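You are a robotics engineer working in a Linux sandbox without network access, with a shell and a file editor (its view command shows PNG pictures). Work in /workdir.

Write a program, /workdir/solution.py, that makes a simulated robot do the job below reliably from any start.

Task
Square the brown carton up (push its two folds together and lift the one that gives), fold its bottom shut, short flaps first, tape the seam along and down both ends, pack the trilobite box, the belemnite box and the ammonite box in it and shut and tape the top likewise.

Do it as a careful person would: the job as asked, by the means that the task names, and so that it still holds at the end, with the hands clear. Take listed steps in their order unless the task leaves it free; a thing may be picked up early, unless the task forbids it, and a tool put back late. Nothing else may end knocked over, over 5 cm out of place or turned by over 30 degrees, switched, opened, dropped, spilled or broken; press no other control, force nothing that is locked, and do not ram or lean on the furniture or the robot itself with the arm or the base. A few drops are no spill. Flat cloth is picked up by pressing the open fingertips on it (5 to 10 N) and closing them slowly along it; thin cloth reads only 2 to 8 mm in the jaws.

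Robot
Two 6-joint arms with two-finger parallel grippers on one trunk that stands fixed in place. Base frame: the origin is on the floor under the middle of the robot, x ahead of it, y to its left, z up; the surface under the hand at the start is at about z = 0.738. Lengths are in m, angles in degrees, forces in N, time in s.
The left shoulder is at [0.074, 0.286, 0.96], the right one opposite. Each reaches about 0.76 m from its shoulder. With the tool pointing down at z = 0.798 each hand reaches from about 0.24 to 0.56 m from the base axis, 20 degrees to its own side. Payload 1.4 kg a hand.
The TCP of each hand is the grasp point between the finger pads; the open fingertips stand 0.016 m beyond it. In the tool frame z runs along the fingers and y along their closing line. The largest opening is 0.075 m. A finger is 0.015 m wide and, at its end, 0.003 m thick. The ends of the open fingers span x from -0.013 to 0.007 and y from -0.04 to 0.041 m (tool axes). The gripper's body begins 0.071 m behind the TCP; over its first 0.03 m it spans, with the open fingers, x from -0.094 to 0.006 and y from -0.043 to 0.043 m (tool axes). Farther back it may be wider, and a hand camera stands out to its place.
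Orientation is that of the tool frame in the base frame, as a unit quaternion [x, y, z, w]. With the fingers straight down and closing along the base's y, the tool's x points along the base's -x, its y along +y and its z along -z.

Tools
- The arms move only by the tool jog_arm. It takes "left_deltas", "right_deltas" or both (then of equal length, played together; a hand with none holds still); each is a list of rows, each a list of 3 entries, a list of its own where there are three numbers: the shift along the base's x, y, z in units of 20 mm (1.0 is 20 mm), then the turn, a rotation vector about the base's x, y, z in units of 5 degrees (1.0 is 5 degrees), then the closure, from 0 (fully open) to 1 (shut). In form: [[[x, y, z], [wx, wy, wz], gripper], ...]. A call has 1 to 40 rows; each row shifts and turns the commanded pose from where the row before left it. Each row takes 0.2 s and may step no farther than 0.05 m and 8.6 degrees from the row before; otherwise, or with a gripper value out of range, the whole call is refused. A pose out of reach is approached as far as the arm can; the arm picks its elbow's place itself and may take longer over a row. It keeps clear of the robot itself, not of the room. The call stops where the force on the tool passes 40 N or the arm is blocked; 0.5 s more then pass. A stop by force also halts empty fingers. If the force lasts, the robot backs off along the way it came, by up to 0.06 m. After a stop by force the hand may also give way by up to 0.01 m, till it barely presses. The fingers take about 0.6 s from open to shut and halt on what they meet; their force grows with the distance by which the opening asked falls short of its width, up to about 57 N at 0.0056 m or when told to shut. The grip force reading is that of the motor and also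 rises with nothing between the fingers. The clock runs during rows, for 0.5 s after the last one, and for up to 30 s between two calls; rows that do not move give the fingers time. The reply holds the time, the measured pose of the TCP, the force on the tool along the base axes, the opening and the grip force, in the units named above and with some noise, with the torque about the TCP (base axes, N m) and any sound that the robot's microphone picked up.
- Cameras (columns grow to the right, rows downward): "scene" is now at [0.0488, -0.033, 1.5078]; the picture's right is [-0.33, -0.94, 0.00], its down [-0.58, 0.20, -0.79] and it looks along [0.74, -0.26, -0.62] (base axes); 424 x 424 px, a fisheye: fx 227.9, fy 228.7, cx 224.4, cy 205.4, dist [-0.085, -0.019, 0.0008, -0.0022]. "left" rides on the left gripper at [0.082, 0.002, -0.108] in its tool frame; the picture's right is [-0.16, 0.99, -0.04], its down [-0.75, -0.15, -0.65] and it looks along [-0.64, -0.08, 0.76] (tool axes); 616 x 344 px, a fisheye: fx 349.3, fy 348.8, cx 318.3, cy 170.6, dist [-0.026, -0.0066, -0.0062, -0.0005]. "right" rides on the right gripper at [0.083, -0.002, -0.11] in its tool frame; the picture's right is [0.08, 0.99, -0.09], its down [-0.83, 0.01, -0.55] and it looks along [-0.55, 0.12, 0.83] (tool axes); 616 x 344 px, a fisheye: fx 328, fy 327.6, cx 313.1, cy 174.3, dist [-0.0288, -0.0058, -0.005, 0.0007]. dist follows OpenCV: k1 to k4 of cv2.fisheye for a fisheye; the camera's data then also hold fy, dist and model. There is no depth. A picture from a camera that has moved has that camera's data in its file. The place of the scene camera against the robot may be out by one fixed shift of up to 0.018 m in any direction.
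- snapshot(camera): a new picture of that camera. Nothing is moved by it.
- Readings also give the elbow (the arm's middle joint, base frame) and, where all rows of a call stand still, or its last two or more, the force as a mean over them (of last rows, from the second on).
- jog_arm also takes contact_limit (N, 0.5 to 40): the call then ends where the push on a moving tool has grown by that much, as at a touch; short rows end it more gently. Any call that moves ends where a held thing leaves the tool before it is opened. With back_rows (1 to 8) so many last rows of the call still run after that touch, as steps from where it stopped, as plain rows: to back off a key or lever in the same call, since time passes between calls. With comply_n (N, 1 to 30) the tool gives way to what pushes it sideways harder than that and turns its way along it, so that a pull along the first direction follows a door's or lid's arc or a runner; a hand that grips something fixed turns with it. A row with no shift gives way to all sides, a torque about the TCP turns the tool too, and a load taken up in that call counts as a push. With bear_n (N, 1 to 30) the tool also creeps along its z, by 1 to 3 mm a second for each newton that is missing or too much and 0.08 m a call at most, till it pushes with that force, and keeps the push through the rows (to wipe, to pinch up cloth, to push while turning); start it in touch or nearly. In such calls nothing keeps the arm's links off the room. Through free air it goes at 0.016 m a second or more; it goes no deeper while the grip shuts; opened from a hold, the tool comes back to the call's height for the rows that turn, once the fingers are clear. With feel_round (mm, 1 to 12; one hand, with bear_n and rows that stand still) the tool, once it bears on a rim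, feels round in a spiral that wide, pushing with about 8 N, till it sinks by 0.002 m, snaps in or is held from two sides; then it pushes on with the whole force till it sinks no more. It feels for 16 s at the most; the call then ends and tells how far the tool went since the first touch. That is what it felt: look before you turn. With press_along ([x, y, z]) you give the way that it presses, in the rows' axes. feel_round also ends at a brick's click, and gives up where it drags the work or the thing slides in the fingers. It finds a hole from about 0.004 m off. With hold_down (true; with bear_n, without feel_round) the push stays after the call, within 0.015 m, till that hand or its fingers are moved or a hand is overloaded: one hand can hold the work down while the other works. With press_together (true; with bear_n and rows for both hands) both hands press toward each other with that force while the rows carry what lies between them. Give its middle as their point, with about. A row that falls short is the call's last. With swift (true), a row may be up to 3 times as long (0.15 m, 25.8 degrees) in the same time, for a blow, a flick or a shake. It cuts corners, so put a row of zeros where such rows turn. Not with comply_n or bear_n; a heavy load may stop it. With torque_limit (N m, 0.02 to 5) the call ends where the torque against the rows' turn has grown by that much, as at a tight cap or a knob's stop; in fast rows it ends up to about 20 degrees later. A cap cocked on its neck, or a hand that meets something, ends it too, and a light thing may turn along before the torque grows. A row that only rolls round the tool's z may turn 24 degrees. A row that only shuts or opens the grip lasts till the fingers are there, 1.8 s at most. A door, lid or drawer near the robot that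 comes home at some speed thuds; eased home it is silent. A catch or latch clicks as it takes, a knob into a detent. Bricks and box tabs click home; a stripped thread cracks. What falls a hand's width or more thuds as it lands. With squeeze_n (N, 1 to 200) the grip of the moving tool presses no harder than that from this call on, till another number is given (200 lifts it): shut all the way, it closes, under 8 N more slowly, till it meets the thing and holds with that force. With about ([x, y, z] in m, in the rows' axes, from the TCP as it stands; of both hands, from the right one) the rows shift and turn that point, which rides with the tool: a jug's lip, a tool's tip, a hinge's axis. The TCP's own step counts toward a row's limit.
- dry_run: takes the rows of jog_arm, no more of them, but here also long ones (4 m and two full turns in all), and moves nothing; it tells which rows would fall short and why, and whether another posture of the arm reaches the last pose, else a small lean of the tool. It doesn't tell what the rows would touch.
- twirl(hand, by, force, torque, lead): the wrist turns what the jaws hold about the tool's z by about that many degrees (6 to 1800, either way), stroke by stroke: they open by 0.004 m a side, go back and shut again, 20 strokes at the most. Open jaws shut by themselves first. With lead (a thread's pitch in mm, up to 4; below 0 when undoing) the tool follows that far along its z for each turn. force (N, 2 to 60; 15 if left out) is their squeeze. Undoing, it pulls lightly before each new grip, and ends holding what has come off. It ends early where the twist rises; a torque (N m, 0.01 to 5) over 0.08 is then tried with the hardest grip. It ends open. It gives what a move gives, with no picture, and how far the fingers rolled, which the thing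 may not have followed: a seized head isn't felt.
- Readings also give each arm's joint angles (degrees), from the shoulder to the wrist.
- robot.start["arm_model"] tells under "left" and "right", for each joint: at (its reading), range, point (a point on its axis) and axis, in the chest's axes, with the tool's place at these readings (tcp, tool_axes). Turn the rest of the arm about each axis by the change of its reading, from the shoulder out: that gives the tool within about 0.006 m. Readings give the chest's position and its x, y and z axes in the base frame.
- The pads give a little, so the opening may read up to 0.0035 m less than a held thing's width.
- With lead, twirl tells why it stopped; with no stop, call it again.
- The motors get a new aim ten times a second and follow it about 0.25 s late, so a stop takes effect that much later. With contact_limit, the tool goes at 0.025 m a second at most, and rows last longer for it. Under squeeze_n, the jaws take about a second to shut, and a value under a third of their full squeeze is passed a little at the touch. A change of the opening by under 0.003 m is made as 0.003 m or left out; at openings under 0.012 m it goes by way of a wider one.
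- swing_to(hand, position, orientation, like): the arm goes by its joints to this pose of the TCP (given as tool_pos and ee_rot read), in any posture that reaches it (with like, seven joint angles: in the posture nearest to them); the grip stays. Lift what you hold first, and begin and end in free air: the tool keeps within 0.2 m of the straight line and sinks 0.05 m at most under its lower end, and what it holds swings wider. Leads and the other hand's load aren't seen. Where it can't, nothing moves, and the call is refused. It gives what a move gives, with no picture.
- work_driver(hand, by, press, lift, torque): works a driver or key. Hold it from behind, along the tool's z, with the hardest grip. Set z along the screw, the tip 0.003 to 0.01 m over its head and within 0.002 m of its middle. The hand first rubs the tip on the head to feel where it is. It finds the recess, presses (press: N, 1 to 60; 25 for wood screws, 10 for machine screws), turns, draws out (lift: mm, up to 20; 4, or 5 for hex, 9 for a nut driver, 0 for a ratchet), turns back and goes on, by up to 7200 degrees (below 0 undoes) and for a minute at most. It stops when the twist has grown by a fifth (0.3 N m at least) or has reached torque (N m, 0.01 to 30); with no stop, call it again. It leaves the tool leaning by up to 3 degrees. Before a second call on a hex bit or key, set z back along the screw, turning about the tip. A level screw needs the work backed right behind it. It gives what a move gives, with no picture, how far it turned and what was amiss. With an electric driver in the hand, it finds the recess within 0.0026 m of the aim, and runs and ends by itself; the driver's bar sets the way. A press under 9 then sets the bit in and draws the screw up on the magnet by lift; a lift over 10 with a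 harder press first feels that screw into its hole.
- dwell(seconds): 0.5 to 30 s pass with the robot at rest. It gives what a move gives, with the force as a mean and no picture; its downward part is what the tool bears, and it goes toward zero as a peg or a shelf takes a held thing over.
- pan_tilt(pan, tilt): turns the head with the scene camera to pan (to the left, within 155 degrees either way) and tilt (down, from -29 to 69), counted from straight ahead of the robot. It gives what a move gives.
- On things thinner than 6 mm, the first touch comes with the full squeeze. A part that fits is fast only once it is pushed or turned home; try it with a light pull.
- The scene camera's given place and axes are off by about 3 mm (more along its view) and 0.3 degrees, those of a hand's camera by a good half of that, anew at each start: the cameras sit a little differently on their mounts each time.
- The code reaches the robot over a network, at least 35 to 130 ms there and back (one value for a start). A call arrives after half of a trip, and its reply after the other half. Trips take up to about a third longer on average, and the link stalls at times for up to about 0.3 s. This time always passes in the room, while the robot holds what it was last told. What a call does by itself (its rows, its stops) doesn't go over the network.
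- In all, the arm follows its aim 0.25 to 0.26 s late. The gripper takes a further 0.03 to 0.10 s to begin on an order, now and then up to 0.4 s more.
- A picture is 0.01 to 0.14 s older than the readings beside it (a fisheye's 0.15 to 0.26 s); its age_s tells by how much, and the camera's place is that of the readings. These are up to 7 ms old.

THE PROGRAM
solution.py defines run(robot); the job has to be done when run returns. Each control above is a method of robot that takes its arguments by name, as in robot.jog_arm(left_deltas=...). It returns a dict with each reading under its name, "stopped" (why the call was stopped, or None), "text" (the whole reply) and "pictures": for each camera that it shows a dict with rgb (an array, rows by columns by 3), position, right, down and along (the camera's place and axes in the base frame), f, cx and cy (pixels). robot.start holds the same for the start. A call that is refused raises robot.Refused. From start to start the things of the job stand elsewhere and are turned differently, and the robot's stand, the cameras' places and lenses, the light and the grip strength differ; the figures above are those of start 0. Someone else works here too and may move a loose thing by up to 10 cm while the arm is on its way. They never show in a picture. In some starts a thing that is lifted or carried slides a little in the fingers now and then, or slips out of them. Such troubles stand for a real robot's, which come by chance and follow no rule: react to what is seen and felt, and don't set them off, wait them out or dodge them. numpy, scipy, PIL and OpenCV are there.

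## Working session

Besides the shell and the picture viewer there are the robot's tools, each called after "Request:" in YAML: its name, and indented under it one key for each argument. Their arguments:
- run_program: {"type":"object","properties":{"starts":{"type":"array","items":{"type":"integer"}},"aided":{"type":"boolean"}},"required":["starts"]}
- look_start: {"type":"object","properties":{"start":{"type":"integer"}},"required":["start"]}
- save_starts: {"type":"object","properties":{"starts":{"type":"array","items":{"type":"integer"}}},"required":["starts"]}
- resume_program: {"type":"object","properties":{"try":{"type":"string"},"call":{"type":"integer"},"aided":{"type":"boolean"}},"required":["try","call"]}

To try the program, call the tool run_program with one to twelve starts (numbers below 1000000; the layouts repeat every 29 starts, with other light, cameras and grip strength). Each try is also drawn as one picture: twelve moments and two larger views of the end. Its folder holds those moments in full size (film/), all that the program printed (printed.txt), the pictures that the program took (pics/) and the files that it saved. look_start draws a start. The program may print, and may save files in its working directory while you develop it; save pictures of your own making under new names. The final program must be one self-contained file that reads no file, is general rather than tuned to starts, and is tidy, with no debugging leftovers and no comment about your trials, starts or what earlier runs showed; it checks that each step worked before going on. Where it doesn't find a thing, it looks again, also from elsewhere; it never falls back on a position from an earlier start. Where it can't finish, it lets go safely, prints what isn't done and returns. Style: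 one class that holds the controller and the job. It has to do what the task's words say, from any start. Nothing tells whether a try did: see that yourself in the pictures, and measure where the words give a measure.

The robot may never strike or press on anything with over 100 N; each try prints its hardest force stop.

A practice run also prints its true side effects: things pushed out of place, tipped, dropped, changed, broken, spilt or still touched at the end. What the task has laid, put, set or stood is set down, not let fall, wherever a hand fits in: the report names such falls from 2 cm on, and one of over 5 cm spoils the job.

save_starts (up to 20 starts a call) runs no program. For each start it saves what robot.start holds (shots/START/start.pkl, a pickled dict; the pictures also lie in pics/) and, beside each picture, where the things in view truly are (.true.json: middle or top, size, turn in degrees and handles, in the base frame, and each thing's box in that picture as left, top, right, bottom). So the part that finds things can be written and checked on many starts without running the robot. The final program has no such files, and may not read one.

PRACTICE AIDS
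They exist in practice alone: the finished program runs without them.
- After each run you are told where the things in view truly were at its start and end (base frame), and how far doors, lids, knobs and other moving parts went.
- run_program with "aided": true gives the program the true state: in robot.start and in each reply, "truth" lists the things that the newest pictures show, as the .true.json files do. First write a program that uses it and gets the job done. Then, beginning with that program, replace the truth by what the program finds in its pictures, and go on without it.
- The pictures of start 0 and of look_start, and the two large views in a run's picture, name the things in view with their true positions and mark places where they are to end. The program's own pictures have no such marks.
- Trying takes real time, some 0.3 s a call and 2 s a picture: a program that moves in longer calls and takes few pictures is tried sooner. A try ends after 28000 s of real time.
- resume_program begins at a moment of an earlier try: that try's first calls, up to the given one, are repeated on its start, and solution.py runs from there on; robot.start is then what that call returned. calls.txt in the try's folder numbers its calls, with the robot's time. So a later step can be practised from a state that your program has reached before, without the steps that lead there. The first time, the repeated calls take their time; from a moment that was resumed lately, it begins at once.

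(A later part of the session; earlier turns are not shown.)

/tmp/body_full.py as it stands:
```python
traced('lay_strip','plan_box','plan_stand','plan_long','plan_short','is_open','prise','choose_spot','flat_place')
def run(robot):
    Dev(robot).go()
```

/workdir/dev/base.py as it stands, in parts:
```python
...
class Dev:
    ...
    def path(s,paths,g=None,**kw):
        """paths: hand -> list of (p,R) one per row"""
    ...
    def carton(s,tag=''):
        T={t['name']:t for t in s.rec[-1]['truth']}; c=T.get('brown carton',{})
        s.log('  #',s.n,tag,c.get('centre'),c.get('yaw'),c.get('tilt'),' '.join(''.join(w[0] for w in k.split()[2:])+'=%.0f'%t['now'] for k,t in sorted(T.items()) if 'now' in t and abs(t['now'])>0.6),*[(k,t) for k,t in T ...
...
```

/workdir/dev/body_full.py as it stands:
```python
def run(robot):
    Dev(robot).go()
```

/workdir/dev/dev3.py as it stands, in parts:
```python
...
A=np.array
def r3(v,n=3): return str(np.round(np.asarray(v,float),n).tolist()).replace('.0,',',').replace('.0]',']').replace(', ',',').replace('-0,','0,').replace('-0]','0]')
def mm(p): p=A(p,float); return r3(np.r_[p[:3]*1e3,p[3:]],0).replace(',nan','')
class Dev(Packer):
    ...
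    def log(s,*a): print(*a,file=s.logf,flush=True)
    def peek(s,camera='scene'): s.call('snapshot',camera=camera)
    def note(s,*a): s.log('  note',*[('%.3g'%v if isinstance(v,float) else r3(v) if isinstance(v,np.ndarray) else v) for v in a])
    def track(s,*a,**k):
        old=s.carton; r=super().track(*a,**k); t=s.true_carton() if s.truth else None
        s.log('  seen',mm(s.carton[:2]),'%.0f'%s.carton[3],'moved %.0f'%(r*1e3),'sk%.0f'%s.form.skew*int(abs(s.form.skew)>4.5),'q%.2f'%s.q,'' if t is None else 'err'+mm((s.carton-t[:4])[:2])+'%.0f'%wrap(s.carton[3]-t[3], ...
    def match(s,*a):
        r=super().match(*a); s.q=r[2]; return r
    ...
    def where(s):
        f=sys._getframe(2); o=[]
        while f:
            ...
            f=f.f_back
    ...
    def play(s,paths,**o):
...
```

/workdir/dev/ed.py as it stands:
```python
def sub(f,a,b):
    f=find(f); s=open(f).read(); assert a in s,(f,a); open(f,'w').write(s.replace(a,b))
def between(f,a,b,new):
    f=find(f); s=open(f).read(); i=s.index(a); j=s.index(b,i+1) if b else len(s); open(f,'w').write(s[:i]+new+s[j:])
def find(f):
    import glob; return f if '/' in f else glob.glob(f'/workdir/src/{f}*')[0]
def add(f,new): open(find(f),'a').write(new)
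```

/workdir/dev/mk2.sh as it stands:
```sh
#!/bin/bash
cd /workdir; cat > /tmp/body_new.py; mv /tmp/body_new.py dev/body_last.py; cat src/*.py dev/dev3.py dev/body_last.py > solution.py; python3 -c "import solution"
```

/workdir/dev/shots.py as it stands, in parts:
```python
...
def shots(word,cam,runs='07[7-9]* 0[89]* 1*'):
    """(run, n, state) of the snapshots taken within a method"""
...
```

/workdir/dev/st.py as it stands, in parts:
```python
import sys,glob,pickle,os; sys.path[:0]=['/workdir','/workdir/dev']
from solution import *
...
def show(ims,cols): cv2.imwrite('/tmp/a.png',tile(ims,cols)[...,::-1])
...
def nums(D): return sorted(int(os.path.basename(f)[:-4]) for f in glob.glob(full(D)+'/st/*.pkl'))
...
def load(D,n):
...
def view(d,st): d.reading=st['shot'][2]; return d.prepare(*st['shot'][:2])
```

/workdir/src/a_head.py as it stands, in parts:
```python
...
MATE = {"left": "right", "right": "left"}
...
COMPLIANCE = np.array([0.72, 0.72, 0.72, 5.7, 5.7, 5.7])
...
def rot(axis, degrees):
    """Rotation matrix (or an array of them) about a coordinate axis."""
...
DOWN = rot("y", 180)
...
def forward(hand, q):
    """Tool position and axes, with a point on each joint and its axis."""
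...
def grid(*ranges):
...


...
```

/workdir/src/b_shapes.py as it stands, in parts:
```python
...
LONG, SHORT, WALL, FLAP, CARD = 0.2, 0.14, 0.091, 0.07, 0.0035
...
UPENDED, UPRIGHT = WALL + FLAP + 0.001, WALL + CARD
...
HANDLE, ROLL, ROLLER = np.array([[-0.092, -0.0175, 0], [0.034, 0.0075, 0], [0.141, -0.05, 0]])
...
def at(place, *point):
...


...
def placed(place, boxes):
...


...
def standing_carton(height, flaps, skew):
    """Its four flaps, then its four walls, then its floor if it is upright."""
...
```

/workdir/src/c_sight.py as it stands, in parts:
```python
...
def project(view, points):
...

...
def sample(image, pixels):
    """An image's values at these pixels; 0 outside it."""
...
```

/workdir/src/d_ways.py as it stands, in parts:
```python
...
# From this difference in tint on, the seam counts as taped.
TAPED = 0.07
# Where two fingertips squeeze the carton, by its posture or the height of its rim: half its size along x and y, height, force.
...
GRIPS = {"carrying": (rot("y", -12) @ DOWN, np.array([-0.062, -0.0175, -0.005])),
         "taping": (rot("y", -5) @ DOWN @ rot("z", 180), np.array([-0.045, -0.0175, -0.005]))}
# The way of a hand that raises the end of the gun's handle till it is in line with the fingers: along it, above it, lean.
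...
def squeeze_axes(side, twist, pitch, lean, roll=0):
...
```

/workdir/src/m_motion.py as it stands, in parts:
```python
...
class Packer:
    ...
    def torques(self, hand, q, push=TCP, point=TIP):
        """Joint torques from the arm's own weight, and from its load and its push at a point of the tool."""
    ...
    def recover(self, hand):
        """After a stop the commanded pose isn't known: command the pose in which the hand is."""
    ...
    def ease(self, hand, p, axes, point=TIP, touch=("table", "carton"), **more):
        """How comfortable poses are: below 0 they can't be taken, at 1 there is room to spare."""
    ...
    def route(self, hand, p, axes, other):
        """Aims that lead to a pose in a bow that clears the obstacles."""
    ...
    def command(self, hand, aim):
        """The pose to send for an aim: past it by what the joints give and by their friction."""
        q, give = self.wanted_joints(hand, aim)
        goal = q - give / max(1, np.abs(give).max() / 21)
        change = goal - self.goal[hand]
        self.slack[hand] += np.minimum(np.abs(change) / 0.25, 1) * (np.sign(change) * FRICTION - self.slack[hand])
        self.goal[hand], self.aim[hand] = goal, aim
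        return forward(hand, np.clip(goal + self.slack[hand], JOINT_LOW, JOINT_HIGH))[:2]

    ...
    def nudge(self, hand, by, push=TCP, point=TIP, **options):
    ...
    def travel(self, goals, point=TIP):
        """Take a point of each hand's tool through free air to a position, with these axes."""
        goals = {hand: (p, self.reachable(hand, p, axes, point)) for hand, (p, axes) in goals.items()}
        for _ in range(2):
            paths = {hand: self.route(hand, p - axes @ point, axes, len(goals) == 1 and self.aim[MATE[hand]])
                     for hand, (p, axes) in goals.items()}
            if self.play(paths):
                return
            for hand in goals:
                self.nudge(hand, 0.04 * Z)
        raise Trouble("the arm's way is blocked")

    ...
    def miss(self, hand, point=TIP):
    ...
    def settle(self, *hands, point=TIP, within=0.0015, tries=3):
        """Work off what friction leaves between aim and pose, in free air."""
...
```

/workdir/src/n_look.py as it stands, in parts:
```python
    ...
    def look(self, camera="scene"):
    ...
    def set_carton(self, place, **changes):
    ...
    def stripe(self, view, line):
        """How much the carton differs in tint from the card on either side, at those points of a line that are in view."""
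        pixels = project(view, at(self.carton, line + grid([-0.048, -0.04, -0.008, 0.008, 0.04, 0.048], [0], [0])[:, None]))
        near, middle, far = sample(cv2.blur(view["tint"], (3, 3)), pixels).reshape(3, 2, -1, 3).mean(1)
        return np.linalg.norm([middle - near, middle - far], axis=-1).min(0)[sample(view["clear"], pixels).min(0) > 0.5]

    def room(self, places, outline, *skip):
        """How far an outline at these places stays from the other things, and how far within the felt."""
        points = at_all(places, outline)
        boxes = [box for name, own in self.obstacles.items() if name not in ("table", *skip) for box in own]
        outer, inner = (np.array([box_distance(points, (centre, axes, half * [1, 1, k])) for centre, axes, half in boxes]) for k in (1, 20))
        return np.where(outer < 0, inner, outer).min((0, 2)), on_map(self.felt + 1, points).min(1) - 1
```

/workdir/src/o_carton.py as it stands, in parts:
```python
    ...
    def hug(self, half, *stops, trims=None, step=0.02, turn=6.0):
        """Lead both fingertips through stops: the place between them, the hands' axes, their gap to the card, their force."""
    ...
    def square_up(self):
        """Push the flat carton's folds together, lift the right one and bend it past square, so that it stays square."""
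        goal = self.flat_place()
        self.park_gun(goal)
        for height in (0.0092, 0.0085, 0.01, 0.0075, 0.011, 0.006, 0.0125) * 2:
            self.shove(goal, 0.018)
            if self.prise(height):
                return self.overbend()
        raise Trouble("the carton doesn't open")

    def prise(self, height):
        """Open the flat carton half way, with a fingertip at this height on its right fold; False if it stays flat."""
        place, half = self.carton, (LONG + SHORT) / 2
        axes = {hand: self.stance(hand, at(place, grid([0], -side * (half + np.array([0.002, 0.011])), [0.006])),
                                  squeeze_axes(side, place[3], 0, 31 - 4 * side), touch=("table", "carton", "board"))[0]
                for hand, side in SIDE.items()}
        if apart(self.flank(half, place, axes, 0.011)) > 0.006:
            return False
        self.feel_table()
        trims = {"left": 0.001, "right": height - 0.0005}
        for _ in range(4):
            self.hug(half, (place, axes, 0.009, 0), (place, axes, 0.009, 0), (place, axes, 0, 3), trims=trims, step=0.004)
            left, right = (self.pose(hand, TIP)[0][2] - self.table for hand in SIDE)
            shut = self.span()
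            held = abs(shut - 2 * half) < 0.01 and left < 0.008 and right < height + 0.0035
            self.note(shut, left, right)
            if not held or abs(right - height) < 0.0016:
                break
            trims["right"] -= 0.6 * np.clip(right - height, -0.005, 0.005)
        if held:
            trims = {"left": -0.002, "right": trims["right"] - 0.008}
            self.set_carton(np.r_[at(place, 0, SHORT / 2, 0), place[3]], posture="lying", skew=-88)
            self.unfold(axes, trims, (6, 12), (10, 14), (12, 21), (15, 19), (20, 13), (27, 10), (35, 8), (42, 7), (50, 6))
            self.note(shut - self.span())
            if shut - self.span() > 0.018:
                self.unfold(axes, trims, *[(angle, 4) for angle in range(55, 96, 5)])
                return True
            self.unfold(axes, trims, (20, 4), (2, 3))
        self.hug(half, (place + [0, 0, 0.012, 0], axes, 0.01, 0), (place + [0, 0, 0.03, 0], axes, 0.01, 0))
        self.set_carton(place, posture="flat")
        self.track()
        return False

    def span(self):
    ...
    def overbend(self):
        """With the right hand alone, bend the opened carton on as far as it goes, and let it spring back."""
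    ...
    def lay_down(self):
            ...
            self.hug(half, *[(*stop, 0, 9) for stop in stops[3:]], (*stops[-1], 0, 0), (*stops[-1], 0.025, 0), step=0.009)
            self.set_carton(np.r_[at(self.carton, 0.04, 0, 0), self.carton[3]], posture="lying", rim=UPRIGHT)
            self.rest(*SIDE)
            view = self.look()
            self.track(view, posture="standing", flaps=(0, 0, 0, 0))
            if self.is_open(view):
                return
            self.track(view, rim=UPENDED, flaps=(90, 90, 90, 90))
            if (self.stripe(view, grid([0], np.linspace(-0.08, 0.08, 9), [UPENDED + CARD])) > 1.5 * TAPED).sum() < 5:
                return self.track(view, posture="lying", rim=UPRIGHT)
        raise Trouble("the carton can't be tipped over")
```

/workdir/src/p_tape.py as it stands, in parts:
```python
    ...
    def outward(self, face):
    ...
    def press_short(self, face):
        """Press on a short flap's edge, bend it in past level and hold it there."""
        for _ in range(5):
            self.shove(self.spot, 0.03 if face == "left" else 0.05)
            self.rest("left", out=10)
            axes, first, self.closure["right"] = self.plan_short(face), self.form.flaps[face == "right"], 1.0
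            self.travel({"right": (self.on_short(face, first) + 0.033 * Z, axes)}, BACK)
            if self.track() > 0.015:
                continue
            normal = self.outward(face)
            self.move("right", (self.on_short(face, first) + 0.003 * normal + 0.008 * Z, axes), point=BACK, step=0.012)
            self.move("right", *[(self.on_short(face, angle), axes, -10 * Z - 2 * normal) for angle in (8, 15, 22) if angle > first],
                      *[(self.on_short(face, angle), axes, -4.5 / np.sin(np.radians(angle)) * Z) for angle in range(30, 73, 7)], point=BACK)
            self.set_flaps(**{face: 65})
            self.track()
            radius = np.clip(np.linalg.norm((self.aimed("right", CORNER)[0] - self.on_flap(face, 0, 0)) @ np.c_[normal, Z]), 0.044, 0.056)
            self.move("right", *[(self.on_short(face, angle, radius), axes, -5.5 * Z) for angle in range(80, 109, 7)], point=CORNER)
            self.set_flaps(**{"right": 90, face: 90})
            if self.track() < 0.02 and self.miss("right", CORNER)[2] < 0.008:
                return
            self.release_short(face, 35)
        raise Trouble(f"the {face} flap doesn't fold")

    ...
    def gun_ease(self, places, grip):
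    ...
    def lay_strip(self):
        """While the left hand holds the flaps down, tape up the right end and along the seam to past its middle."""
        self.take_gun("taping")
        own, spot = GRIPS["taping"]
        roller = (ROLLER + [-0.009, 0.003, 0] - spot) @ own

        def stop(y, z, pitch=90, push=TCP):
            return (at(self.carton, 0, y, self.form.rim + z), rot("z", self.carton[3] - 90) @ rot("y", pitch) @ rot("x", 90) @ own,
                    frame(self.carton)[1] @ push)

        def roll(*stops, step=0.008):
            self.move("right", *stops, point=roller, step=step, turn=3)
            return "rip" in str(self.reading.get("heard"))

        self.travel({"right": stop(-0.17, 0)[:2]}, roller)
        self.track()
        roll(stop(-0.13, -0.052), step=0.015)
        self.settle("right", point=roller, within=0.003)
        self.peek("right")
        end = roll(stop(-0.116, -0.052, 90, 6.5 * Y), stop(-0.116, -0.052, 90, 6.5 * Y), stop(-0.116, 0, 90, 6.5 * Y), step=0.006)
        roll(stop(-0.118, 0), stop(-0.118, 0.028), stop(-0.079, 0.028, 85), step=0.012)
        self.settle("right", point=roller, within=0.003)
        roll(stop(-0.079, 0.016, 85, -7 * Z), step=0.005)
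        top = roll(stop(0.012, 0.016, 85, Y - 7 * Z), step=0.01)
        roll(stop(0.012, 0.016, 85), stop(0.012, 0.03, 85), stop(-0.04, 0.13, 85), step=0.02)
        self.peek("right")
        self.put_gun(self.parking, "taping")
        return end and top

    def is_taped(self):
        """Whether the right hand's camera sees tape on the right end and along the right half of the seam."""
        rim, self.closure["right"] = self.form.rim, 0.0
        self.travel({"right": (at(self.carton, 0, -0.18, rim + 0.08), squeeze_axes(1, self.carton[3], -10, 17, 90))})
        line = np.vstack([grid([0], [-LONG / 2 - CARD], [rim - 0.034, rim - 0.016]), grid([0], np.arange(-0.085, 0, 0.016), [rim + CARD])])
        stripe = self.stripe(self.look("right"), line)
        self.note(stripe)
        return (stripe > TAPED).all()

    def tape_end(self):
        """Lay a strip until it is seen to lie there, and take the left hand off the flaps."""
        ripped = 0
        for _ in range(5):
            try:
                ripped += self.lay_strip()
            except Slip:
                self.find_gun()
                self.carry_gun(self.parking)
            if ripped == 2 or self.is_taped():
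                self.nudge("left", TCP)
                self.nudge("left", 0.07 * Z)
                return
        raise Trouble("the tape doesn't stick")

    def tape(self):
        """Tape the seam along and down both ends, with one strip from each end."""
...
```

View /tmp/a.png

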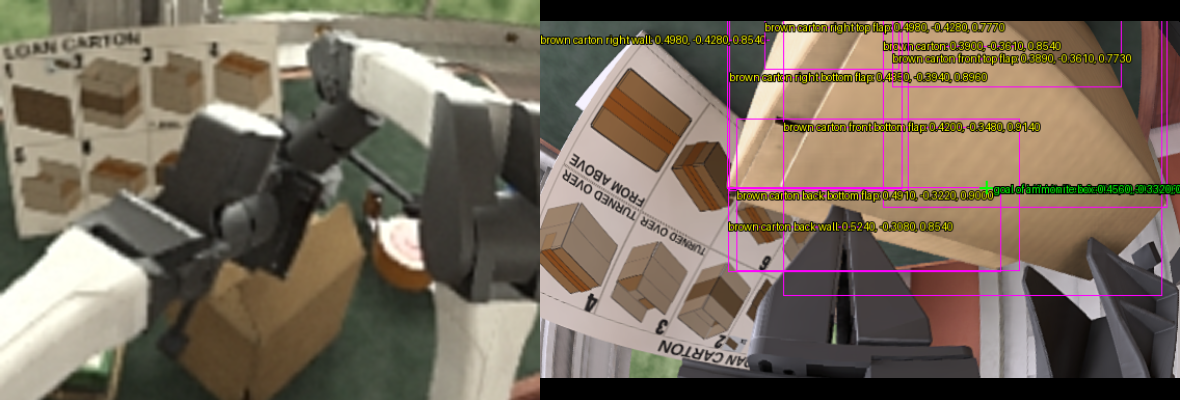

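```bash
cd /workdir && grep -n "^COMPLIANCE\|^FRICTION\|^FLEX" src/a_head.py; dev/py - <<'EOF'
from st import *
d=load('091_start2030',170)
for q in ([58,58,57,2,90,1],[43,54,51,39,50,-37],[47,53,55,22,68,-15],[49,59,60,13,70,-14],[48,51,60,22,74,-8],[49,55,70,9,75,-8],[48,27,98,4,68,-14],[42,46,83,2,65,-18]):
    t=d.torques('left',A(q,float),-18*Z)[1]; print(q,r3(COMPLIANCE*t,1),r3(t,1),r3(forward('left',A(q,float))[1][:,2],2))
EOF
```

```text
15:COMPLIANCE = np.array([0.72, 0.72, 0.72, 5.7, 5.7, 5.7])
16:FLEX = np.array([0.0, 0.06, 0.15, 0.45, 0.9, 0.9])
17:FRICTION = np.array([0.45, 1.1, 0.75, 0.75, 0.8, 0.6])
[58, 58, 57, 2, 90, 1] [0,-8.8,-5.9,-21.5,0,0.1] [0,-12.3,-8.2,-3.8,0,0] [0.47,-0.76,-0.45]
[43, 54, 51, 39, 50, -37] [0,-7.4,-4.7,-11.1,-8.2,0.3] [0,-10.3,-6.5,-2,-1.4,0] [-0.11,-0.78,-0.62]
[47, 53, 55, 22, 68, -15] [0,-8.1,-5.4,-16.8,-3.9,0.1] [0,-11.3,-7.5,-2.9,-0.7,0] [0.21,-0.77,-0.6]
[49, 59, 60, 13, 70, -14] [0,-8.1,-5.2,-16.2,-3.6,0.2] [0,-11.3,-7.2,-2.8,-0.6,0] [0.2,-0.75,-0.63]
[48, 51, 60, 22, 74, -8] [0,-7.9,-5.3,-16,-3.1,0.4] [0,-11,-7.3,-2.8,-0.5,0.1] [0.27,-0.71,-0.66]
[49, 55, 70, 9, 75, -8] [0,-7.8,-5,-15.7,-3,0.3] [0,-10.9,-7,-2.7,-0.5,0.1] [0.26,-0.69,-0.67]
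[48, 27, 98, 4, 68, -14] [0,-6.8,-5.2,-17.1,-3.8,0.2] [0,-9.4,-7.2,-3,-0.7,0] [0.2,-0.79,-0.58]
[42, 46, 83, 2, 65, -18] [0,-7.5,-5,-16.3,-4.4,0.1] [0,-10.4,-7,-2.9,-0.8,0] [0.23,-0.77,-0.59]
```

```bash
cd /workdir && W=150 dev/lr 091_start2042 172 222 'settle|#|let_go|jaws|put_down|hover|take_gun|note 0'; echo; W=150 dev/lr 091_start2042 560 620 'settle|#|let_go|jaws|put_down|hover|take_gun|note 0'
```

```text
175 t336 travel r [396,-436,1084] e[-2,1,2] w22 gun=[369,-450,1038,14,95]
 seen [424,-237] -17 moved 4 q0.96 err[6,4]-1
177 t338 roll r [382,-358,853] e[-4,4,0] w22 gun=[377,-410,985,8,94]
182 t344 roll r [392,-344,906] e[2,4,1] F[1,6,1] w22 heard:rip C=[426,-237,862,-12,90] btf=5 gun=[385,-405,1037,25,94]
183 t346 roll r [399,-309,932] e[-2,4,-1] w22 gun=[390,-344,1069,-55,96]
185 t348 roll r [404,-316,925] e[3,-2,4] F[1,1,-8] w22 heard:rip gun=[392,-349,1067,-47,98]
186 t351 roll r [436,-219,927] e[9,7,6] F[-1,1,-7] w22 heard:snap gun=[421,-256,1065,-34,99]
187 t354 roll r [417,-277,1036] e[4,-1,1] w22 gun=[400,-308,1173,-46,98]
! lay_strip False 0.5s
194 t374 travel<is_taped r [372,-410,987] e[0,0,2] w75 
 note [0.521,0.518,0.109,0.112,0.042,0.035]
204 t397 travel r [391,-438,1080] e[-1,0,-2] w22 gun=[361,-451,1041,88,90]
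 seen [433,-233] -12 moved 12 q0.95 err[7,4]0
206 t399 roll r [401,-358,846] e[-6,3,-6] w22 gun=[395,-407,986,30,91]
211 t405 roll r [410,-342,905] e[0,6,0] F[3,6,-1] w22 heard:rip C=[434,-232,862,-8,90] gun=[397,-394,1044,-8,93]
212 t407 roll r [417,-307,927] e[0,4,-5] w22 gun=[408,-342,1071,-78,92]
216 t411 roll r [416,-309,920] e[-1,2,-1] F[2,0,-8] w22 heard:rip gun=[408,-343,1067,-76,92]
217 t413 roll r [438,-217,921] e[3,5,0] F[-1,1,-7] w22 heard:rip, rip gun=[427,-252,1066,-64,93]
218 t416 roll r [434,-274,1041] e[9,-2,6] w22 heard:snap gun=[415,-306,1183,-58,94]

562 t1025 travel r [519,-454,1014] e[2,1,-2] w22 gun=[502,-478,971,18,96]
 seen [472,-260] 7 moved 0 q0.93 err[4,1]nan
564 t1027 roll r [483,-385,780] e[-5,4,-5] w22 gun=[495,-435,915,17,95]
568 t1032 roll r [484,-369,834] e[-2,6,-3] F[-3,6,1] w22 C=[468,-260,793,5,90] gun=[494,-424,971,8,97]
569 t1034 roll r [487,-337,872] e[6,1,7] w22 gun=[491,-373,1014,-26,98]
571 t1036 roll r [483,-341,853] e[1,-2,-1] F[0,0,-7] w22 gun=[490,-375,998,-32,97]
572 t1039 roll r [469,-245,854] e[-2,3,0] F[3,2,-10] w22 gun=[476,-282,998,-27,97]
573 t1042 roll r [479,-300,965] e[2,-1,-3] w22 gun=[483,-334,1108,-29,97]
! lay_strip False 0.5s
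580 t1064 travel<is_taped r [491,-437,913] e[-3,1,-5] w75 
 note [0.065,0.033,0.016,0.025,0.398,0.644,0.585]
591 t1089 travel r [518,-455,1012] e[0,0,-4] w22 gun=[506,-477,968,12,102]
 seen [473,-260] 7 moved 0 q0.90 err[4,1]nan
593 t1091 roll r [483,-385,782] e[-5,4,-4] w22 gun=[500,-435,915,13,101]
596 t1095 roll r [483,-368,835] e[-3,7,-2] F[-1,6,0] w22 bel=[494,-324,772,-174,0] gun=[498,-424,970,10,103]
597 t1098 roll r [487,-337,870] e[5,1,5] w22 gun=[496,-372,1011,-13,103]
599 t1100 roll r [483,-340,853] e[1,-2,0] F[-1,0,-7] w22 gun=[496,-376,997,-16,103]
600 t1102 roll r [469,-245,853] e[-2,3,0] F[2,1,-9] w22 gun=[482,-280,997,-13,103]
601 t1105 roll r [484,-304,972] e[7,-5,4] w22 gun=[488,-336,1115,-15,104]
! lay_strip False 0.5s
608 t1126 travel<is_taped r [492,-437,914] e[-2,2,-4] w75 
 note [0.067,0.035,0.013,0.011,0.378,0.643,0.586]
619 t1152 travel r [518,-455,1014] e[0,0,-2] w22 gun=[498,-479,972,23,92]
 seen [473,-260] 7 moved 0 q0.94 err[4,0]nan
```

```bash
cd /workdir && python3 - <<'EOF'
import glob,re
for D in sorted(glob.glob('runs/0[7-9]*/log.txt')):
    L=open(D).read().splitlines(); out=[];cur=[]
    for l in L:
        m=re.match(r'(\d+) t(\d+) roll.*F\[.*gun=\[.*,(\d+)\]',l)
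        if m: cur.append(m[3]+'r'*l.count('rip')+'s'*l.count('snap'))
        if l.startswith('! lay_strip'): out.append(','.join(cur)+(' T' if 'True' in l else ' F')); cur=[]
    if out: print(D[5:8],D[14:-8],' | '.join(out))
EOF
cat dev/shots.py; sed -n '/^def fit/,/^def trace/p' src/c_sight.py; sed -n '/^def silhouette/,/^def /p' src/c_sight.py; grep -n -A3 "^def gun_shape\|^def placed" src/b_shapes.py; dev/py - <<'EOF'
from shots import *
I=[st['shot'][1]['rgb'] for D,n,st in shots('lay_strip','right') if '091_start2042' in D and 'peek' not in '' and (205<n<212 or 593<n<597)]
show(I[:2],2)
EOF
```

```text
071 17 92r,83r,79rr F
072 17 92rr,92rr,92rrr T | 92rr,91r,92rrr T
077 17 92rrrs,91rr,92rrr T | 93rrrs,92rr,93rrr T
078 2032 93rrr,93rr,94rrr T | 93rr,93rr,93rrr T | 93rrrs,93rr,93rrr T | 93rrrs,93rr,94rrr T
078 2037 92rr,92rr,92rrr T | 92rr,92rr,92rrr T | 92rrrs,92rr,92rrr T | 92rrrs,92rr,92rrr T
078 2050 92rr,91rr,92rrr T | 97rr,96rr,97rrr T | 94r,92r,92r F | 95rr,92r,92rs F | 93rr,92r,93rs F | 94rr,91r,92rs F
079 2044 91rrr,92rr,92rrr T | 91rrr,92rr,92rrr T | 91rrrs,91rr,91rrr T | 92rrrs,93rr,93rrr T
081 2039 91rr,91rr,92rrr T | 93rrr,90rr,91rrr T | 93rrrrs,90rr,91rrr T | 93rrrs,91rr,91rrr T
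081 2048 92rr,92rr,93rrr T | 92rr,91rr,91rrr T
091 2036 93rrr,87rr,85rrr T | 93rrr,91rr,91rrr T | 92rr,90r,91rrr T | 93rrrrs,90rr,90rrr T
091 2042 94rr,98rr,99rs F | 93rr,92rr,93rrr T | 92rr,93rr,93rrr T | 93rrrs,93rr,93rrr T | 97r,97r,97r F | 103r,103r,103r F | 93rrrs,93rr,93rrr T
091 2045 91rrr,87rr,93rrr T | 93rr,92rr,93rrr T | 93rrrs,92rr,92rrr T | 95rrrrs,92r,92rrr T
091 2046 91rrrr,86rr,92rrr T | 94rrr,91r,89rrr T | 94rrrrs,91r,86rrr T | 94rrrrs,91r,91rrr T
091 2048 93rrr,91rr,92rrr T | 92rrr,92rr,92rrr T | 92rrrs,92rr,92rrr T | 92rrrs,92rr,92rrr T
from st import *
def shots(word,cam,runs='07[7-9]* 0[89]* 1*'):
    """(run, n, state) of the snapshots taken within a method"""
    for D in sorted(sum((glob.glob('/workdir/runs/'+r) for r in runs.split()),[])):
        for n in nums(D):
            if os.path.exists(f'{D}/v{n:03d}_{cam}.png'):
                st=state(D,n)
                if word in st['shot'][3]: yield D,n,st
def fit(view, weights, shape, start, steps):
    """The parameters whose shape covers most weight, and the share that this is of all the weight around it."""
    cols, rows, width, height = cv2.boundingRect(spread(silhouette(view, shape(start)), 81).astype(np.uint8))
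    if not width:
        return start, 0.0
    window = cv2.resize(weights[rows:rows + height, cols:cols + width].astype(np.float32), None, fx=3, fy=3)

    def covered(parameters):
        return window[silhouette(view, shape(parameters), (cols, rows), 3, window.shape) > 0]

    best, moves = np.array(start, float), np.diag(steps)[np.nonzero(steps)]
    most = covered(best).sum()
    for scale in 0.5 ** np.arange(6):
        for _ in range(8):
            before = most
            for move in np.vstack([moves, -moves]) * scale:
                gain = covered(best + move).sum()
                if gain > most:
                    best, most = best + move, gain
            if most == before:
                break
    return best, most / (window[window > 0].sum() + 500)


def trace(view, near, reach):
def silhouette(view, boxes, corner=0, zoom=1, shape=None):
    mask = np.zeros(shape or view["rgb"].shape[:2], np.uint8)
    for outline in project(view, np.array([centre + (CORNERS * half) @ axes.T for centre, axes, half in boxes]).reshape(-1, 8, 3)):
        hull = cv2.convexHull(np.round(((outline - corner + 0.5) * zoom - 0.5) * 16).astype(np.int32))
        cv2.fillConvexPoly(mask, hull, 1, cv2.LINE_8, 4)
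    return mask


def classify(view, table, brown, felt):
27:def gun_shape(place, face, parts=GUN):
28-    """The gun's parts at a place, as it lies on its proper face (1) or on the other one (-1)."""
29-    return placed(place + [0, 0, GUN_HEIGHT, 0], [(centre * [1, face, 1], axes, half) for centre, axes, half in parts])
30-
--
46:def placed(place, boxes):
47-    origin, axes = frame(place)
48-    return [(origin + axes @ centre, axes @ own, half) for centre, own, half in boxes]
49-
```

View /tmp/a.png

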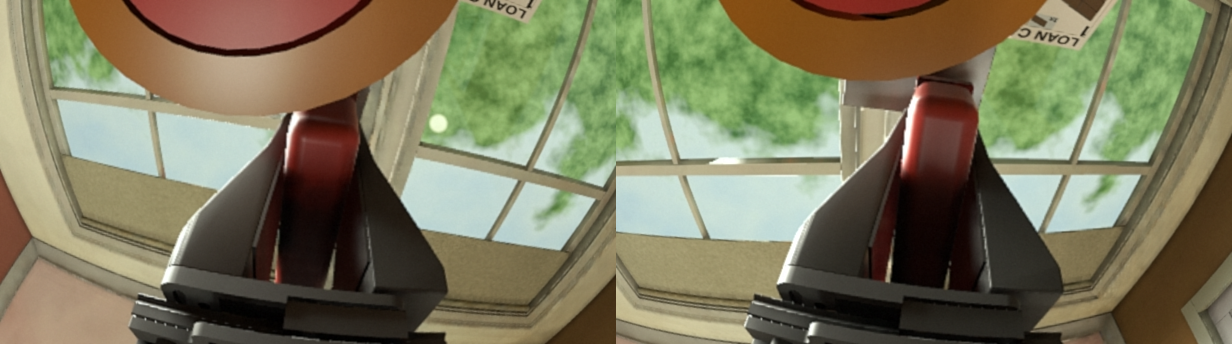

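```bash
cd /workdir && cat > /tmp/t.py <<'EOF'
from st import *
for D in ('091_start2030','091_start2042','091_start2046','091_start2048','091_start2036'):
    n=[n for n in nums(D) if n>125][0]; d=load(D,n); out=[]
    for lean in (-5,-15,-22,-30):
        own,spot=rot('y',lean)@DOWN@rot('z',180),GRIPS['taping'][1]; S.GRIPS['taping']=(own,spot)
        roller=(ROLLER-spot)@own; E=[]
        for rim in (UPENDED,UPRIGHT):
          for yaw in (-15,10,25):
            c=np.r_[d.spot[:3],yaw]
            E.append(min(d.ease('right',at(c,0,y,rim+z)[None],rot('z',yaw-90)@rot('y',p)@rot('x',90)@own,roller,gun=[],carton=placed(c,standing_carton(rim,[90]*4,0)))[0] for y,z,p in((-.17,0,90),(-.116,-.052,90),(-.079,.016,85),(.012,.016,85))))
        print(D[-4:],lean,r3(E,1),'park',r3(d.gun_ease([d.parking],'taping'),1),mm(d.parking))
EOF
dev/py /tmp/t.py
```

```text
2030 -5 [0.9,1,1,0.9,1,1] park [0.8] [461,-625,737,30]
2030 -15 [1,1,1,1,1,1] park [1] [461,-625,737,30]
2030 -22 [1,1,1,1,1,1] park [1] [461,-625,737,30]
2030 -30 [1,1,1,1,1,1] park [0.8] [461,-625,737,30]
2042 -5 [0.7,1,1,0.5,1,1] park [0.8] [386,-689,743,20]
2042 -15 [1,1,1,1,1,1] park [1] [386,-689,743,20]
2042 -22 [1,1,1,1,1,1] park [1] [386,-689,743,20]
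2042 -30 [1,1,1,1,1,1] park [0.8] [386,-689,743,20]
2046 -5 [-6.1,-0.3,-0.2,-5.8,-0.2,0] park [0.6] [407,-628,734,20]
2046 -15 [-5.8,0.1,0.1,-5.5,0,0.1] park [0.8] [407,-628,734,20]
2046 -22 [-0.4,0.4,0.4,-0.3,0.3,0.3] park [0.9] [407,-628,734,20]
2046 -30 [0,0.8,0.8,0,0.6,0.7] park [0.8] [407,-628,734,20]
2048 -5 [0.7,1,1,0.6,1,1] park [0.5] [443,-617,749,20]
2048 -15 [0.9,1,1,1,1,1] park [0.7] [443,-617,749,20]
2048 -22 [1,1,1,1,1,1] park [0.8] [443,-617,749,20]
2048 -30 [1,1,1,1,1,1] park [0.8] [443,-617,749,20]
2036 -5 [-0.1,0.2,0.5,-0.7,0.4,0.8] park [0.5] [375,-692,743,10]
2036 -15 [0.2,0.5,0.7,0.2,0.5,0.8] park [0.7] [375,-692,743,10]
2036 -22 [0.5,0.8,1,0.4,0.7,0.9] park [0.8] [375,-692,743,10]
2036 -30 [0.8,1,1,0.8,1,1] park [0.8] [375,-692,743,10]
```

```bash
cd /workdir && cat > /tmp/e.py <<'EOF'
import sys; sys.path.insert(0,'/workdir/dev')
from ed import *
sub('d_','''(rot("y", -5) @ DOWN @ rot("z", 180), np.array([-0.045, -0.0175, -0.005]))''','''(rot("y", -24) @ DOWN @ rot("z", 180), np.array([-0.047, -0.0175, -0.002]))''')
sub('m_','np.abs(give).max() / 21)','np.abs(give).max() / 18)')
sub('m_','''        for _ in range(2):
            paths = {hand: self.route(hand, p - axes @ point, axes, len(goals) == 1 and self.aim[MATE[hand]])
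                     for hand, (p, axes) in goals.items()}
            if self.play(paths):
                return
            for hand in goals:
                self.nudge(hand, 0.04 * Z)
''','''        for within in (0.018, 0.03, 0.03):
            paths = {hand: self.route(hand, p - axes @ point, axes, len(goals) == 1 and self.aim[MATE[hand]])
                     for hand, (p, axes) in goals.items()}
            if self.play(paths) and all(np.linalg.norm(self.miss(hand)) < within for hand in goals):
                return
            for hand in goals:
                self.recover(hand)
                self.nudge(hand, 0.04 * Z)
''')
sub('o_','''        trims = {"left": 0.001, "right": height - 0.0005}
        for _ in range(4):
            self.hug(half, (place, axes, 0.009, 0), (place, axes, 0.009, 0), (place, axes, 0, 3), trims=trims, step=0.004)
''','''        trims = {"left": -0.006, "right": height - 0.0005}
        for _ in range(4):
            self.hug(half, (place, axes, 0.009, 0), trims=trims, step=0.004)
            self.settle("right", within=0.001, tries=2)
            self.hug(half, (place, axes, 0, 3), trims=trims, step=0.004)
''')
sub('o_','''            if shut - self.span() > 0.018:''','''            if 0.018 < shut - self.span() < 0.05:''')
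sub('o_','''            trims = {"left": -0.002, "right": trims["right"] - 0.008}''','''            trims = {"left": -0.004, "right": trims["right"] - 0.008}''')
sub('o_','''            if self.prise(height):
                return self.overbend()
''','''            if self.prise(height):
                self.overbend()
                if abs(self.form.skew) < 45:
                    return
                self.set_carton(np.r_[at(self.carton, 0, -SHORT / 2, 0), self.carton[3]], posture="flat")
                self.track()
''')
EOF
python3 /tmp/e.py; dev/mk2.sh < dev/body_full.py; cat > dev/t_tape.py <<'EOF'
from shots import *
I=[]
for D,n,st in shots('is_taped','right',sys.argv[1]):
    d=load(D,n); v=view(d,st); rim=d.form.rim
    line = np.vstack([grid([0], [-LONG / 2 - CARD], [rim - 0.034, rim - 0.016]), grid([0], np.arange(-0.085, 0, 0.016), [rim + CARD])])
    s=d.stripe(v,line)
    if len(s)<6 or s.min()<.2:
        im=(v['rgb']*(.6+.4*v['clear'][...,None])).astype(np.uint8).copy()
        for p in project(v, at(d.carton, line + grid([-0.048, -0.008, 0.008, 0.048], [0], [0])[:, None])).reshape(-1,2): cv2.circle(im,(int(p[0]),int(p[1])),2,(0,255,255),-1)
        cv2.putText(im,f'{D[-4:]} {n}',(5,25),0,.9,(255,255,0),2); I.append(cv2.resize(im,None,fx=.7,fy=.7)); print(D[-4:],n,r3(s,2))
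show(I[:9],3)
EOF
dev/py dev/t_tape.py '091*'
```

```text
2036 227 []
2036 398 [0.17,0.72,0.71,0.7,0.71,0.72]
2042 196 [0.52,0.52,0.11,0.11,0.04,0.03]
2042 277 [0.37,0.67,0.6]
2042 582 [0.07,0.03,0.02,0.02,0.4,0.64,0.58]
2042 610 [0.07,0.03,0.01,0.01,0.38,0.64,0.59]
2045 231 [0.54,0.63,0.64]
2046 214 [0.33,0.64,0.79,0.86,0.93]
```

View /tmp/a.png

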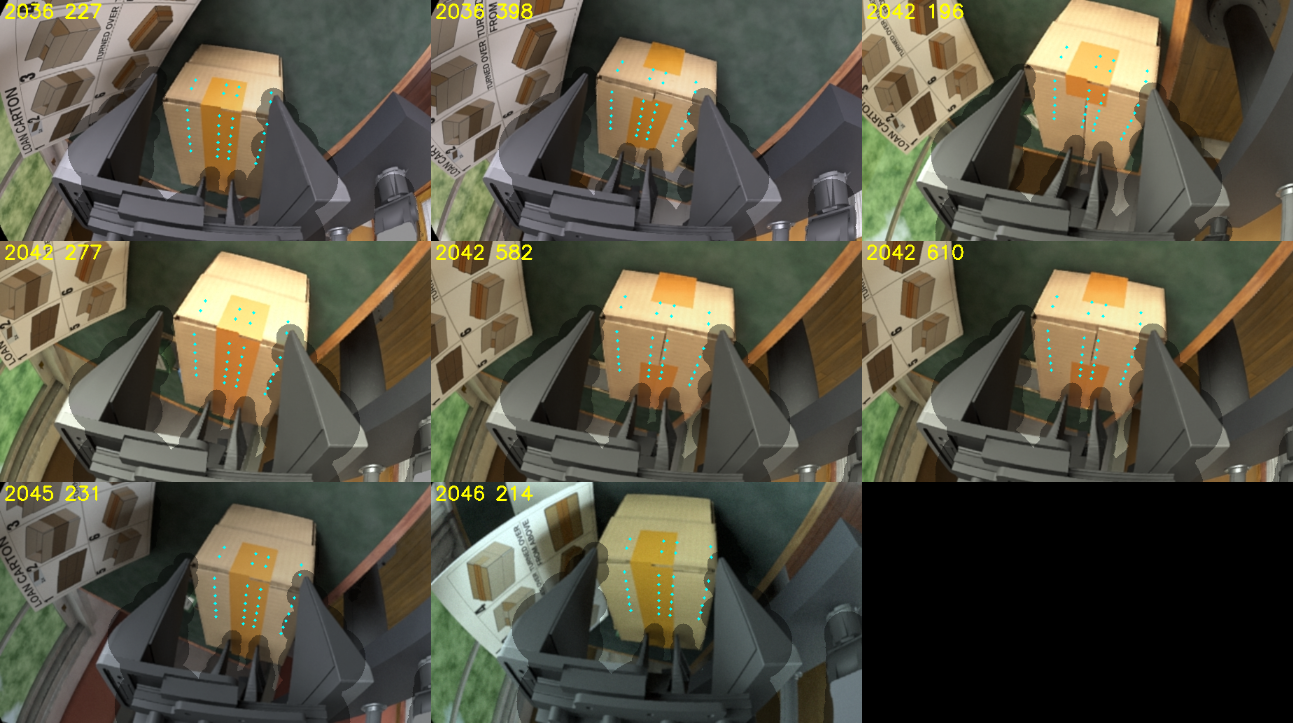

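```bash
cd /workdir; W=150 dev/lr 091_start2036 376 390 'settle|#|let_go|jaws|put_down|hover|take_gun|note 0'; W=150 dev/lr 091_start2036 430 443 'settle|#|let_go|jaws|put_down|hover|take_gun|note 0'
```

```text
377 t703 travel r [401,-471,1016] e[1,0,0] w22 gun=[385,-493,980,2,92]
 seen [389,-271] -3 moved 2 q0.94 err[1,0]1
379 t705 roll r [376,-396,781] e[-5,5,-5] w22 NEAR {'r:stand': -5} gun=[385,-449,920,55,91]
382 t709 roll r [378,-321,847] e[-4,66,10] F[0,1,-3] w22 heard:rip NEAR {'r:stand': -7} C=[388,-270,789,176,90] bel=[368,-207,768,-4,0] amm=[367,-270,
383 t712 roll r [391,-350,879] e[7,-1,14] w22 gun=[391,-386,1028,-57,94]
386 t715 roll r [375,-349,844] e[-9,1,-9] F[3,0,-10] w22 gun=[386,-386,994,-94,90]
387 t717 roll r [384,-257,845] e[-5,3,-8] F[-2,1,-5] w22 heard:rip, rip gun=[393,-292,994,-83,91]
388 t720 roll r [395,-315,972] e[9,-5,5] w22 heard:snap gun=[393,-348,1121,-62,93]
430 t812 travel r [439,-463,1015] e[-1,1,-1] w22 gun=[422,-486,978,32,91]
 seen [404,-267] 5 moved 1 q0.92 err[1,0]1
432 t814 roll r [412,-395,783] e[-3,2,-2] w22 gun=[422,-446,921,54,91]
435 t818 roll r [410,-339,850] e[-3,44,12] F[1,4,-4] w22 heard:rip, snap, rip, rip C=[402,-266,789,4,90] bel=[431,-326,768,-176,0] gun=[423,-403,985,7
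436 t821 roll r [417,-347,876] e[7,-1,10] w22 gun=[420,-383,1023,-54,93]
438 t823 roll r [403,-346,847] e[-7,0,-7] F[4,1,-10] w22 heard:rip gun=[414,-384,994,-87,90]
439 t825 roll r [392,-253,845] e[-11,3,-8] F[5,2,-12] w22 heard:rip, rip gun=[403,-289,994,-81,90]
440 t828 roll r [414,-312,972] e[7,-5,4] w22 heard:snap gun=[415,-346,1119,-59,93]
```

```bash
cd /workdir
cat > /tmp/e.py <<'EOF'
import sys; sys.path.insert(0,'/workdir/dev')
from ed import *
between('p_','''        self.peek("right")
        end = roll(''','''        top = roll(''','''        end = roll(*[stop(-0.116, z, 90, 6.5 * Y) for z in (-0.052, -0.052, -0.028)], step=0.006)
        edge = -0.097 + np.clip(self.miss("right", roller) @ self.outward("left"), -0.008, 0.015)
        roll(stop(-0.116, -0.004, 90, 6.5 * Y), step=0.004)
        roll(stop(-0.118, 0.005), stop(-0.118, 0.03), stop(edge, 0.03, 85), step=0.012)
        self.settle("right", point=roller, within=0.003)
        roll(stop(edge, 0.016, 85, -7 * Z), step=0.005)
        if self.miss("right", roller)[2] < -0.018:
            roll(stop(-0.125, 0.03, 85), stop(edge + 0.015, 0.03, 85), stop(edge + 0.015, 0.016, 85, -7 * Z))
''')
between('p_','''        self.travel({"right": (at(self.carton, 0, -0.18''','''    def tape_end''','''        self.travel({"right": (at(self.carton, 0.012, -0.18, rim + 0.08), squeeze_axes(1, self.carton[3], -10, 17, 90))})
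        line = np.vstack([grid([0], [-LONG / 2 - CARD], rim - np.arange(0.003, 0.036, 0.008)), grid([0], np.arange(-0.1, -0.01, 0.008), [rim + CARD])])
        stripe = self.stripe(self.look("right"), line)
        self.note(stripe)
        return (stripe < TAPED).sum() < 2 and len(stripe) > 0.7 * len(line)

''')
sub('p_','if ripped == 2 or','if ripped == 3 or')
sub('p_','''        for _ in range(5):
            try:
                ripped''','''        for _ in range(6):
            try:
                ripped''')
sub('d_','TAPED = 0.07','TAPED = 0.14')
sub('o_','> 1.5 * TAPED','> 0.75 * TAPED')
between('n_','''        pixels = project(view, at(self.carton, line + grid([-0.048''','''    def room''','''        pixels = project(view, at(self.carton, line + grid([-0.006, 0.006, -0.048, -0.04, 0.04, 0.048], [0], [0])[:, None]))
        middle, *sides = sample(cv2.blur(view["tint"], (3, 3)), pixels).reshape(3, 2, -1, 3).mean(1)
        seen = sample(view["clear"], pixels).reshape(3, 2, -1).min(1) > 0.5
        return np.where(seen[1:], np.linalg.norm(middle - sides, axis=-1), np.inf).min(0)[seen[0] & seen[1:].any(0)]

''')
EOF
python3 /tmp/e.py; dev/re; sed -i 's/^    line = .*/    line = np.vstack([grid([0], [-LONG \/ 2 - CARD], rim - np.arange(0.003, 0.036, 0.008)), grid([0], np.arange(-0.1, -0.01, 0.008), [rim + CARD])])/; s/len(s)<6 or s.min()<.2/len(s)<15 or np.sort(s)[1]<.3/' dev/t_tape.py; dev/py dev/t_tape.py '07[89]* 08* 091*';  W=170 dev/lr 091_start2046 217 254 'settle|#|travel<rest'
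```

```text
2050 450 [0.13,0.01,0.03,0.03,0.01,0.37,0.59,0.88,1.08,1.2,0.34,0.34,1.37]
2050 479 [0.2,0.02,0.03,0.02,0.01,0.53,0.84,1.18,1.32,1.35,0.33,0.33,1.26]
2050 507 [0.21,0.05,0.02,0.02,0,0.6,1.02,1.3,1.41,1.33,0.42,0.45,1.69]
2050 532 [0.21,0.03,0.02,0.01,0.01,0.49,0.86,1.21,1.4,1.37,0.33,0.36,1.74]
2050 559 [0.06,0.02,0.01,0.01,0.01,0.23,0.28,1.1,1.1,0.11,0.07,0.11,0.72]
2036 398 [0.08,0.25,0.08,0.13,0.18,0.27,0.18,0.73,0.74,0.71,0.71,0.71,0.7,0.69,0.71,0.71,0.7]
2042 196 [0.52,0.52,0.51,0.52,0.52,0.35,0.79,0.69,0.67,0.66,0.03,0.03,0.04,0.04,0.14,0.19,0.14]
2042 582 [0.08,0.02,0.03,0.03,0.12,0.12,0.04,0.02,0.01,0.04,0.04,0.02,0.04,0.42,0.66,0.63,0.61]
2042 610 [0.07,0.02,0.03,0.04,0.16,0.2,0.01,0.01,0.04,0.03,0.02,0.01,0.02,0.43,0.66,0.64,0.61]
218 t445 travel<flank l [324,-106,878] e[-1,2,-4] | r [374,-365,876] e[-4,-1,-5] 
 seen [383,-225] 14 moved 10 q0.96 err[-1,-1]-1
220 t448 hug<lay_down l [331,-129,845] e[-2,1,1] F[3,-11,-1] | r [381,-329,839] e[-3,2,-5] F[-3,8,2] C=[386,-223,850,-164,90]
221 t451 hug<lay_down l [313,-132,882] e[15,5,-8] F[0,-9,1] | r [346,-334,889] e[-4,3,-1] F[-2,8,1] C=[347,-233,858,-172,10]
223 t456 hug<lay_down l [395,-90,824] e[0,2,-7] | r [459,-343,831] e[0,-2,0] C=[440,-213,807,-173,0]
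 seen [397,-215] 7 moved 27 q0.94 err[-44,-2]0
! is_open False 
 seen [396,-214] 7 moved 1 q0.95 err[-45,-1]0
226 t466 travel<flank l [373,-84,856] e[-6,1,-4] | r [411,-342,859] e[-2,1,-1] 
 seen [395,-211] 6 moved 4 q0.97 err[-46,2]-1
228 t468 hug l [381,-104,821] e[-3,4,-1] F[1,-6,-2] | r [401,-317,818] e[-3,-3,-3] F[0,4,1] C=[441,-206,808,-174,0]
229 t471 hug l [349,-104,856] e[2,-2,1] | r [392,-360,850] e[0,-1,-5] C=[422,-223,807,-170,0]
 seen [378,-221] 8 moved 13 q0.97 err[-44,2]-2
 note left 1
 note right 1
231 t475 travel<flank l [334,-94,877] e[-3,1,-4] | r [367,-353,878] e[-3,0,-3] 
 seen [378,-221] 8 moved 0 q0.94 err[-44,2]-2
233 t477 hug<lay_down l [331,-162,891] e[-8,-40,48] F[-1,1,1] | r [341,-290,848] e[-26,37,5] F[0,0,1] C=[452,-208,807,169,0]
234 t480 hug<lay_down l [313,-157,931] e[9,-31,40] F[0,0,0] | r [315,-294,909] e[-18,37,19] F[0,-1,1] C=[451,-207,807,169,0]
236 t486 hug<lay_down l [411,-116,882] e[6,-28,51] | r [434,-331,847] e[-6,12,16] C=[455,-204,810,170,2] btf=6 lea=[613,-109,866,-84,0]
 seen [397,-142] 22 moved 79 q0.81 err[-25,25]60
! is_open False 
 seen [397,-142] 22 moved 1 q0.81 err[-25,25]60
239 t494 travel<flank l [341,-19,855] e[-6,2,-5] | r [444,-261,858] e[-2,1,-1] lea=[616,-110,866,-83,0]
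 seen [388,-142] -39 moved 88 q0.95 err[-34,24]-1
241 t498 travel<flank l [467,-36,854] e[-3,4,-6] | r [303,-244,856] e[-2,0,-3] 
 seen [388,-142] -39 moved 1 q0.96 err[-34,25]-1
243 t501 hug l [450,-62,823] e[-2,-1,2] F[-2,-3,0] | r [320,-221,820] e[-3,1,-1] F[3,2,0] C=[422,-168,807,143,0]
244 t506 hug l [349,-103,857] e[2,-2,2] | r [394,-360,850] e[1,-1,-4] C=[420,-223,807,-169,0]
 seen [378,-226] 10 moved 9 q0.94 err[-41,-3]-0
 note left 1
 note right 1
246 t508 travel<flank l [330,-100,878] e[0,2,-4] | r [373,-359,878] e[-4,0,-4] 
 seen [378,-226] 10 moved 0 q0.94 err[-41,-3]-0
248 t511 hug<lay_down l [335,-132,850] e[1,-3,7] F[2,-10,-1] | r [363,-324,840] e[-9,9,-3] F[-1,7,1] C=[420,-220,810,-171,2] ltf=14 rtf=12
249 t514 hug<lay_down l [315,-156,915] e[15,-21,24] F[-1,0,0] | r [321,-301,910] e[-17,38,20] F[0,-1,1] C=[476,-222,807,-172,0]
251 t519 hug<lay_down l [401,-96,851] e[3,-5,21] | r [437,-327,858] e[-8,18,27] C=[510,-208,820,-164,7] ftf=6 btf=16 lea=[641,-98,866,-77,0]
 seen [453,-251] 16 moved 49 q0.82 err[-42,-10]-2
! is_open False 
 seen [452,-253] 18 moved 4 q0.83 err[-43,-12]0
 seen [495,-243] 19 moved 44 q0.86 err[0,-2]1
== 7 standing it upright call 254
! plan_stand (0.521 right ([405,-295,884] z[0.77,0.45,-0.46]x[-0.46,0.88,0.08]) [370,-230,734,10]) 1.1s
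```

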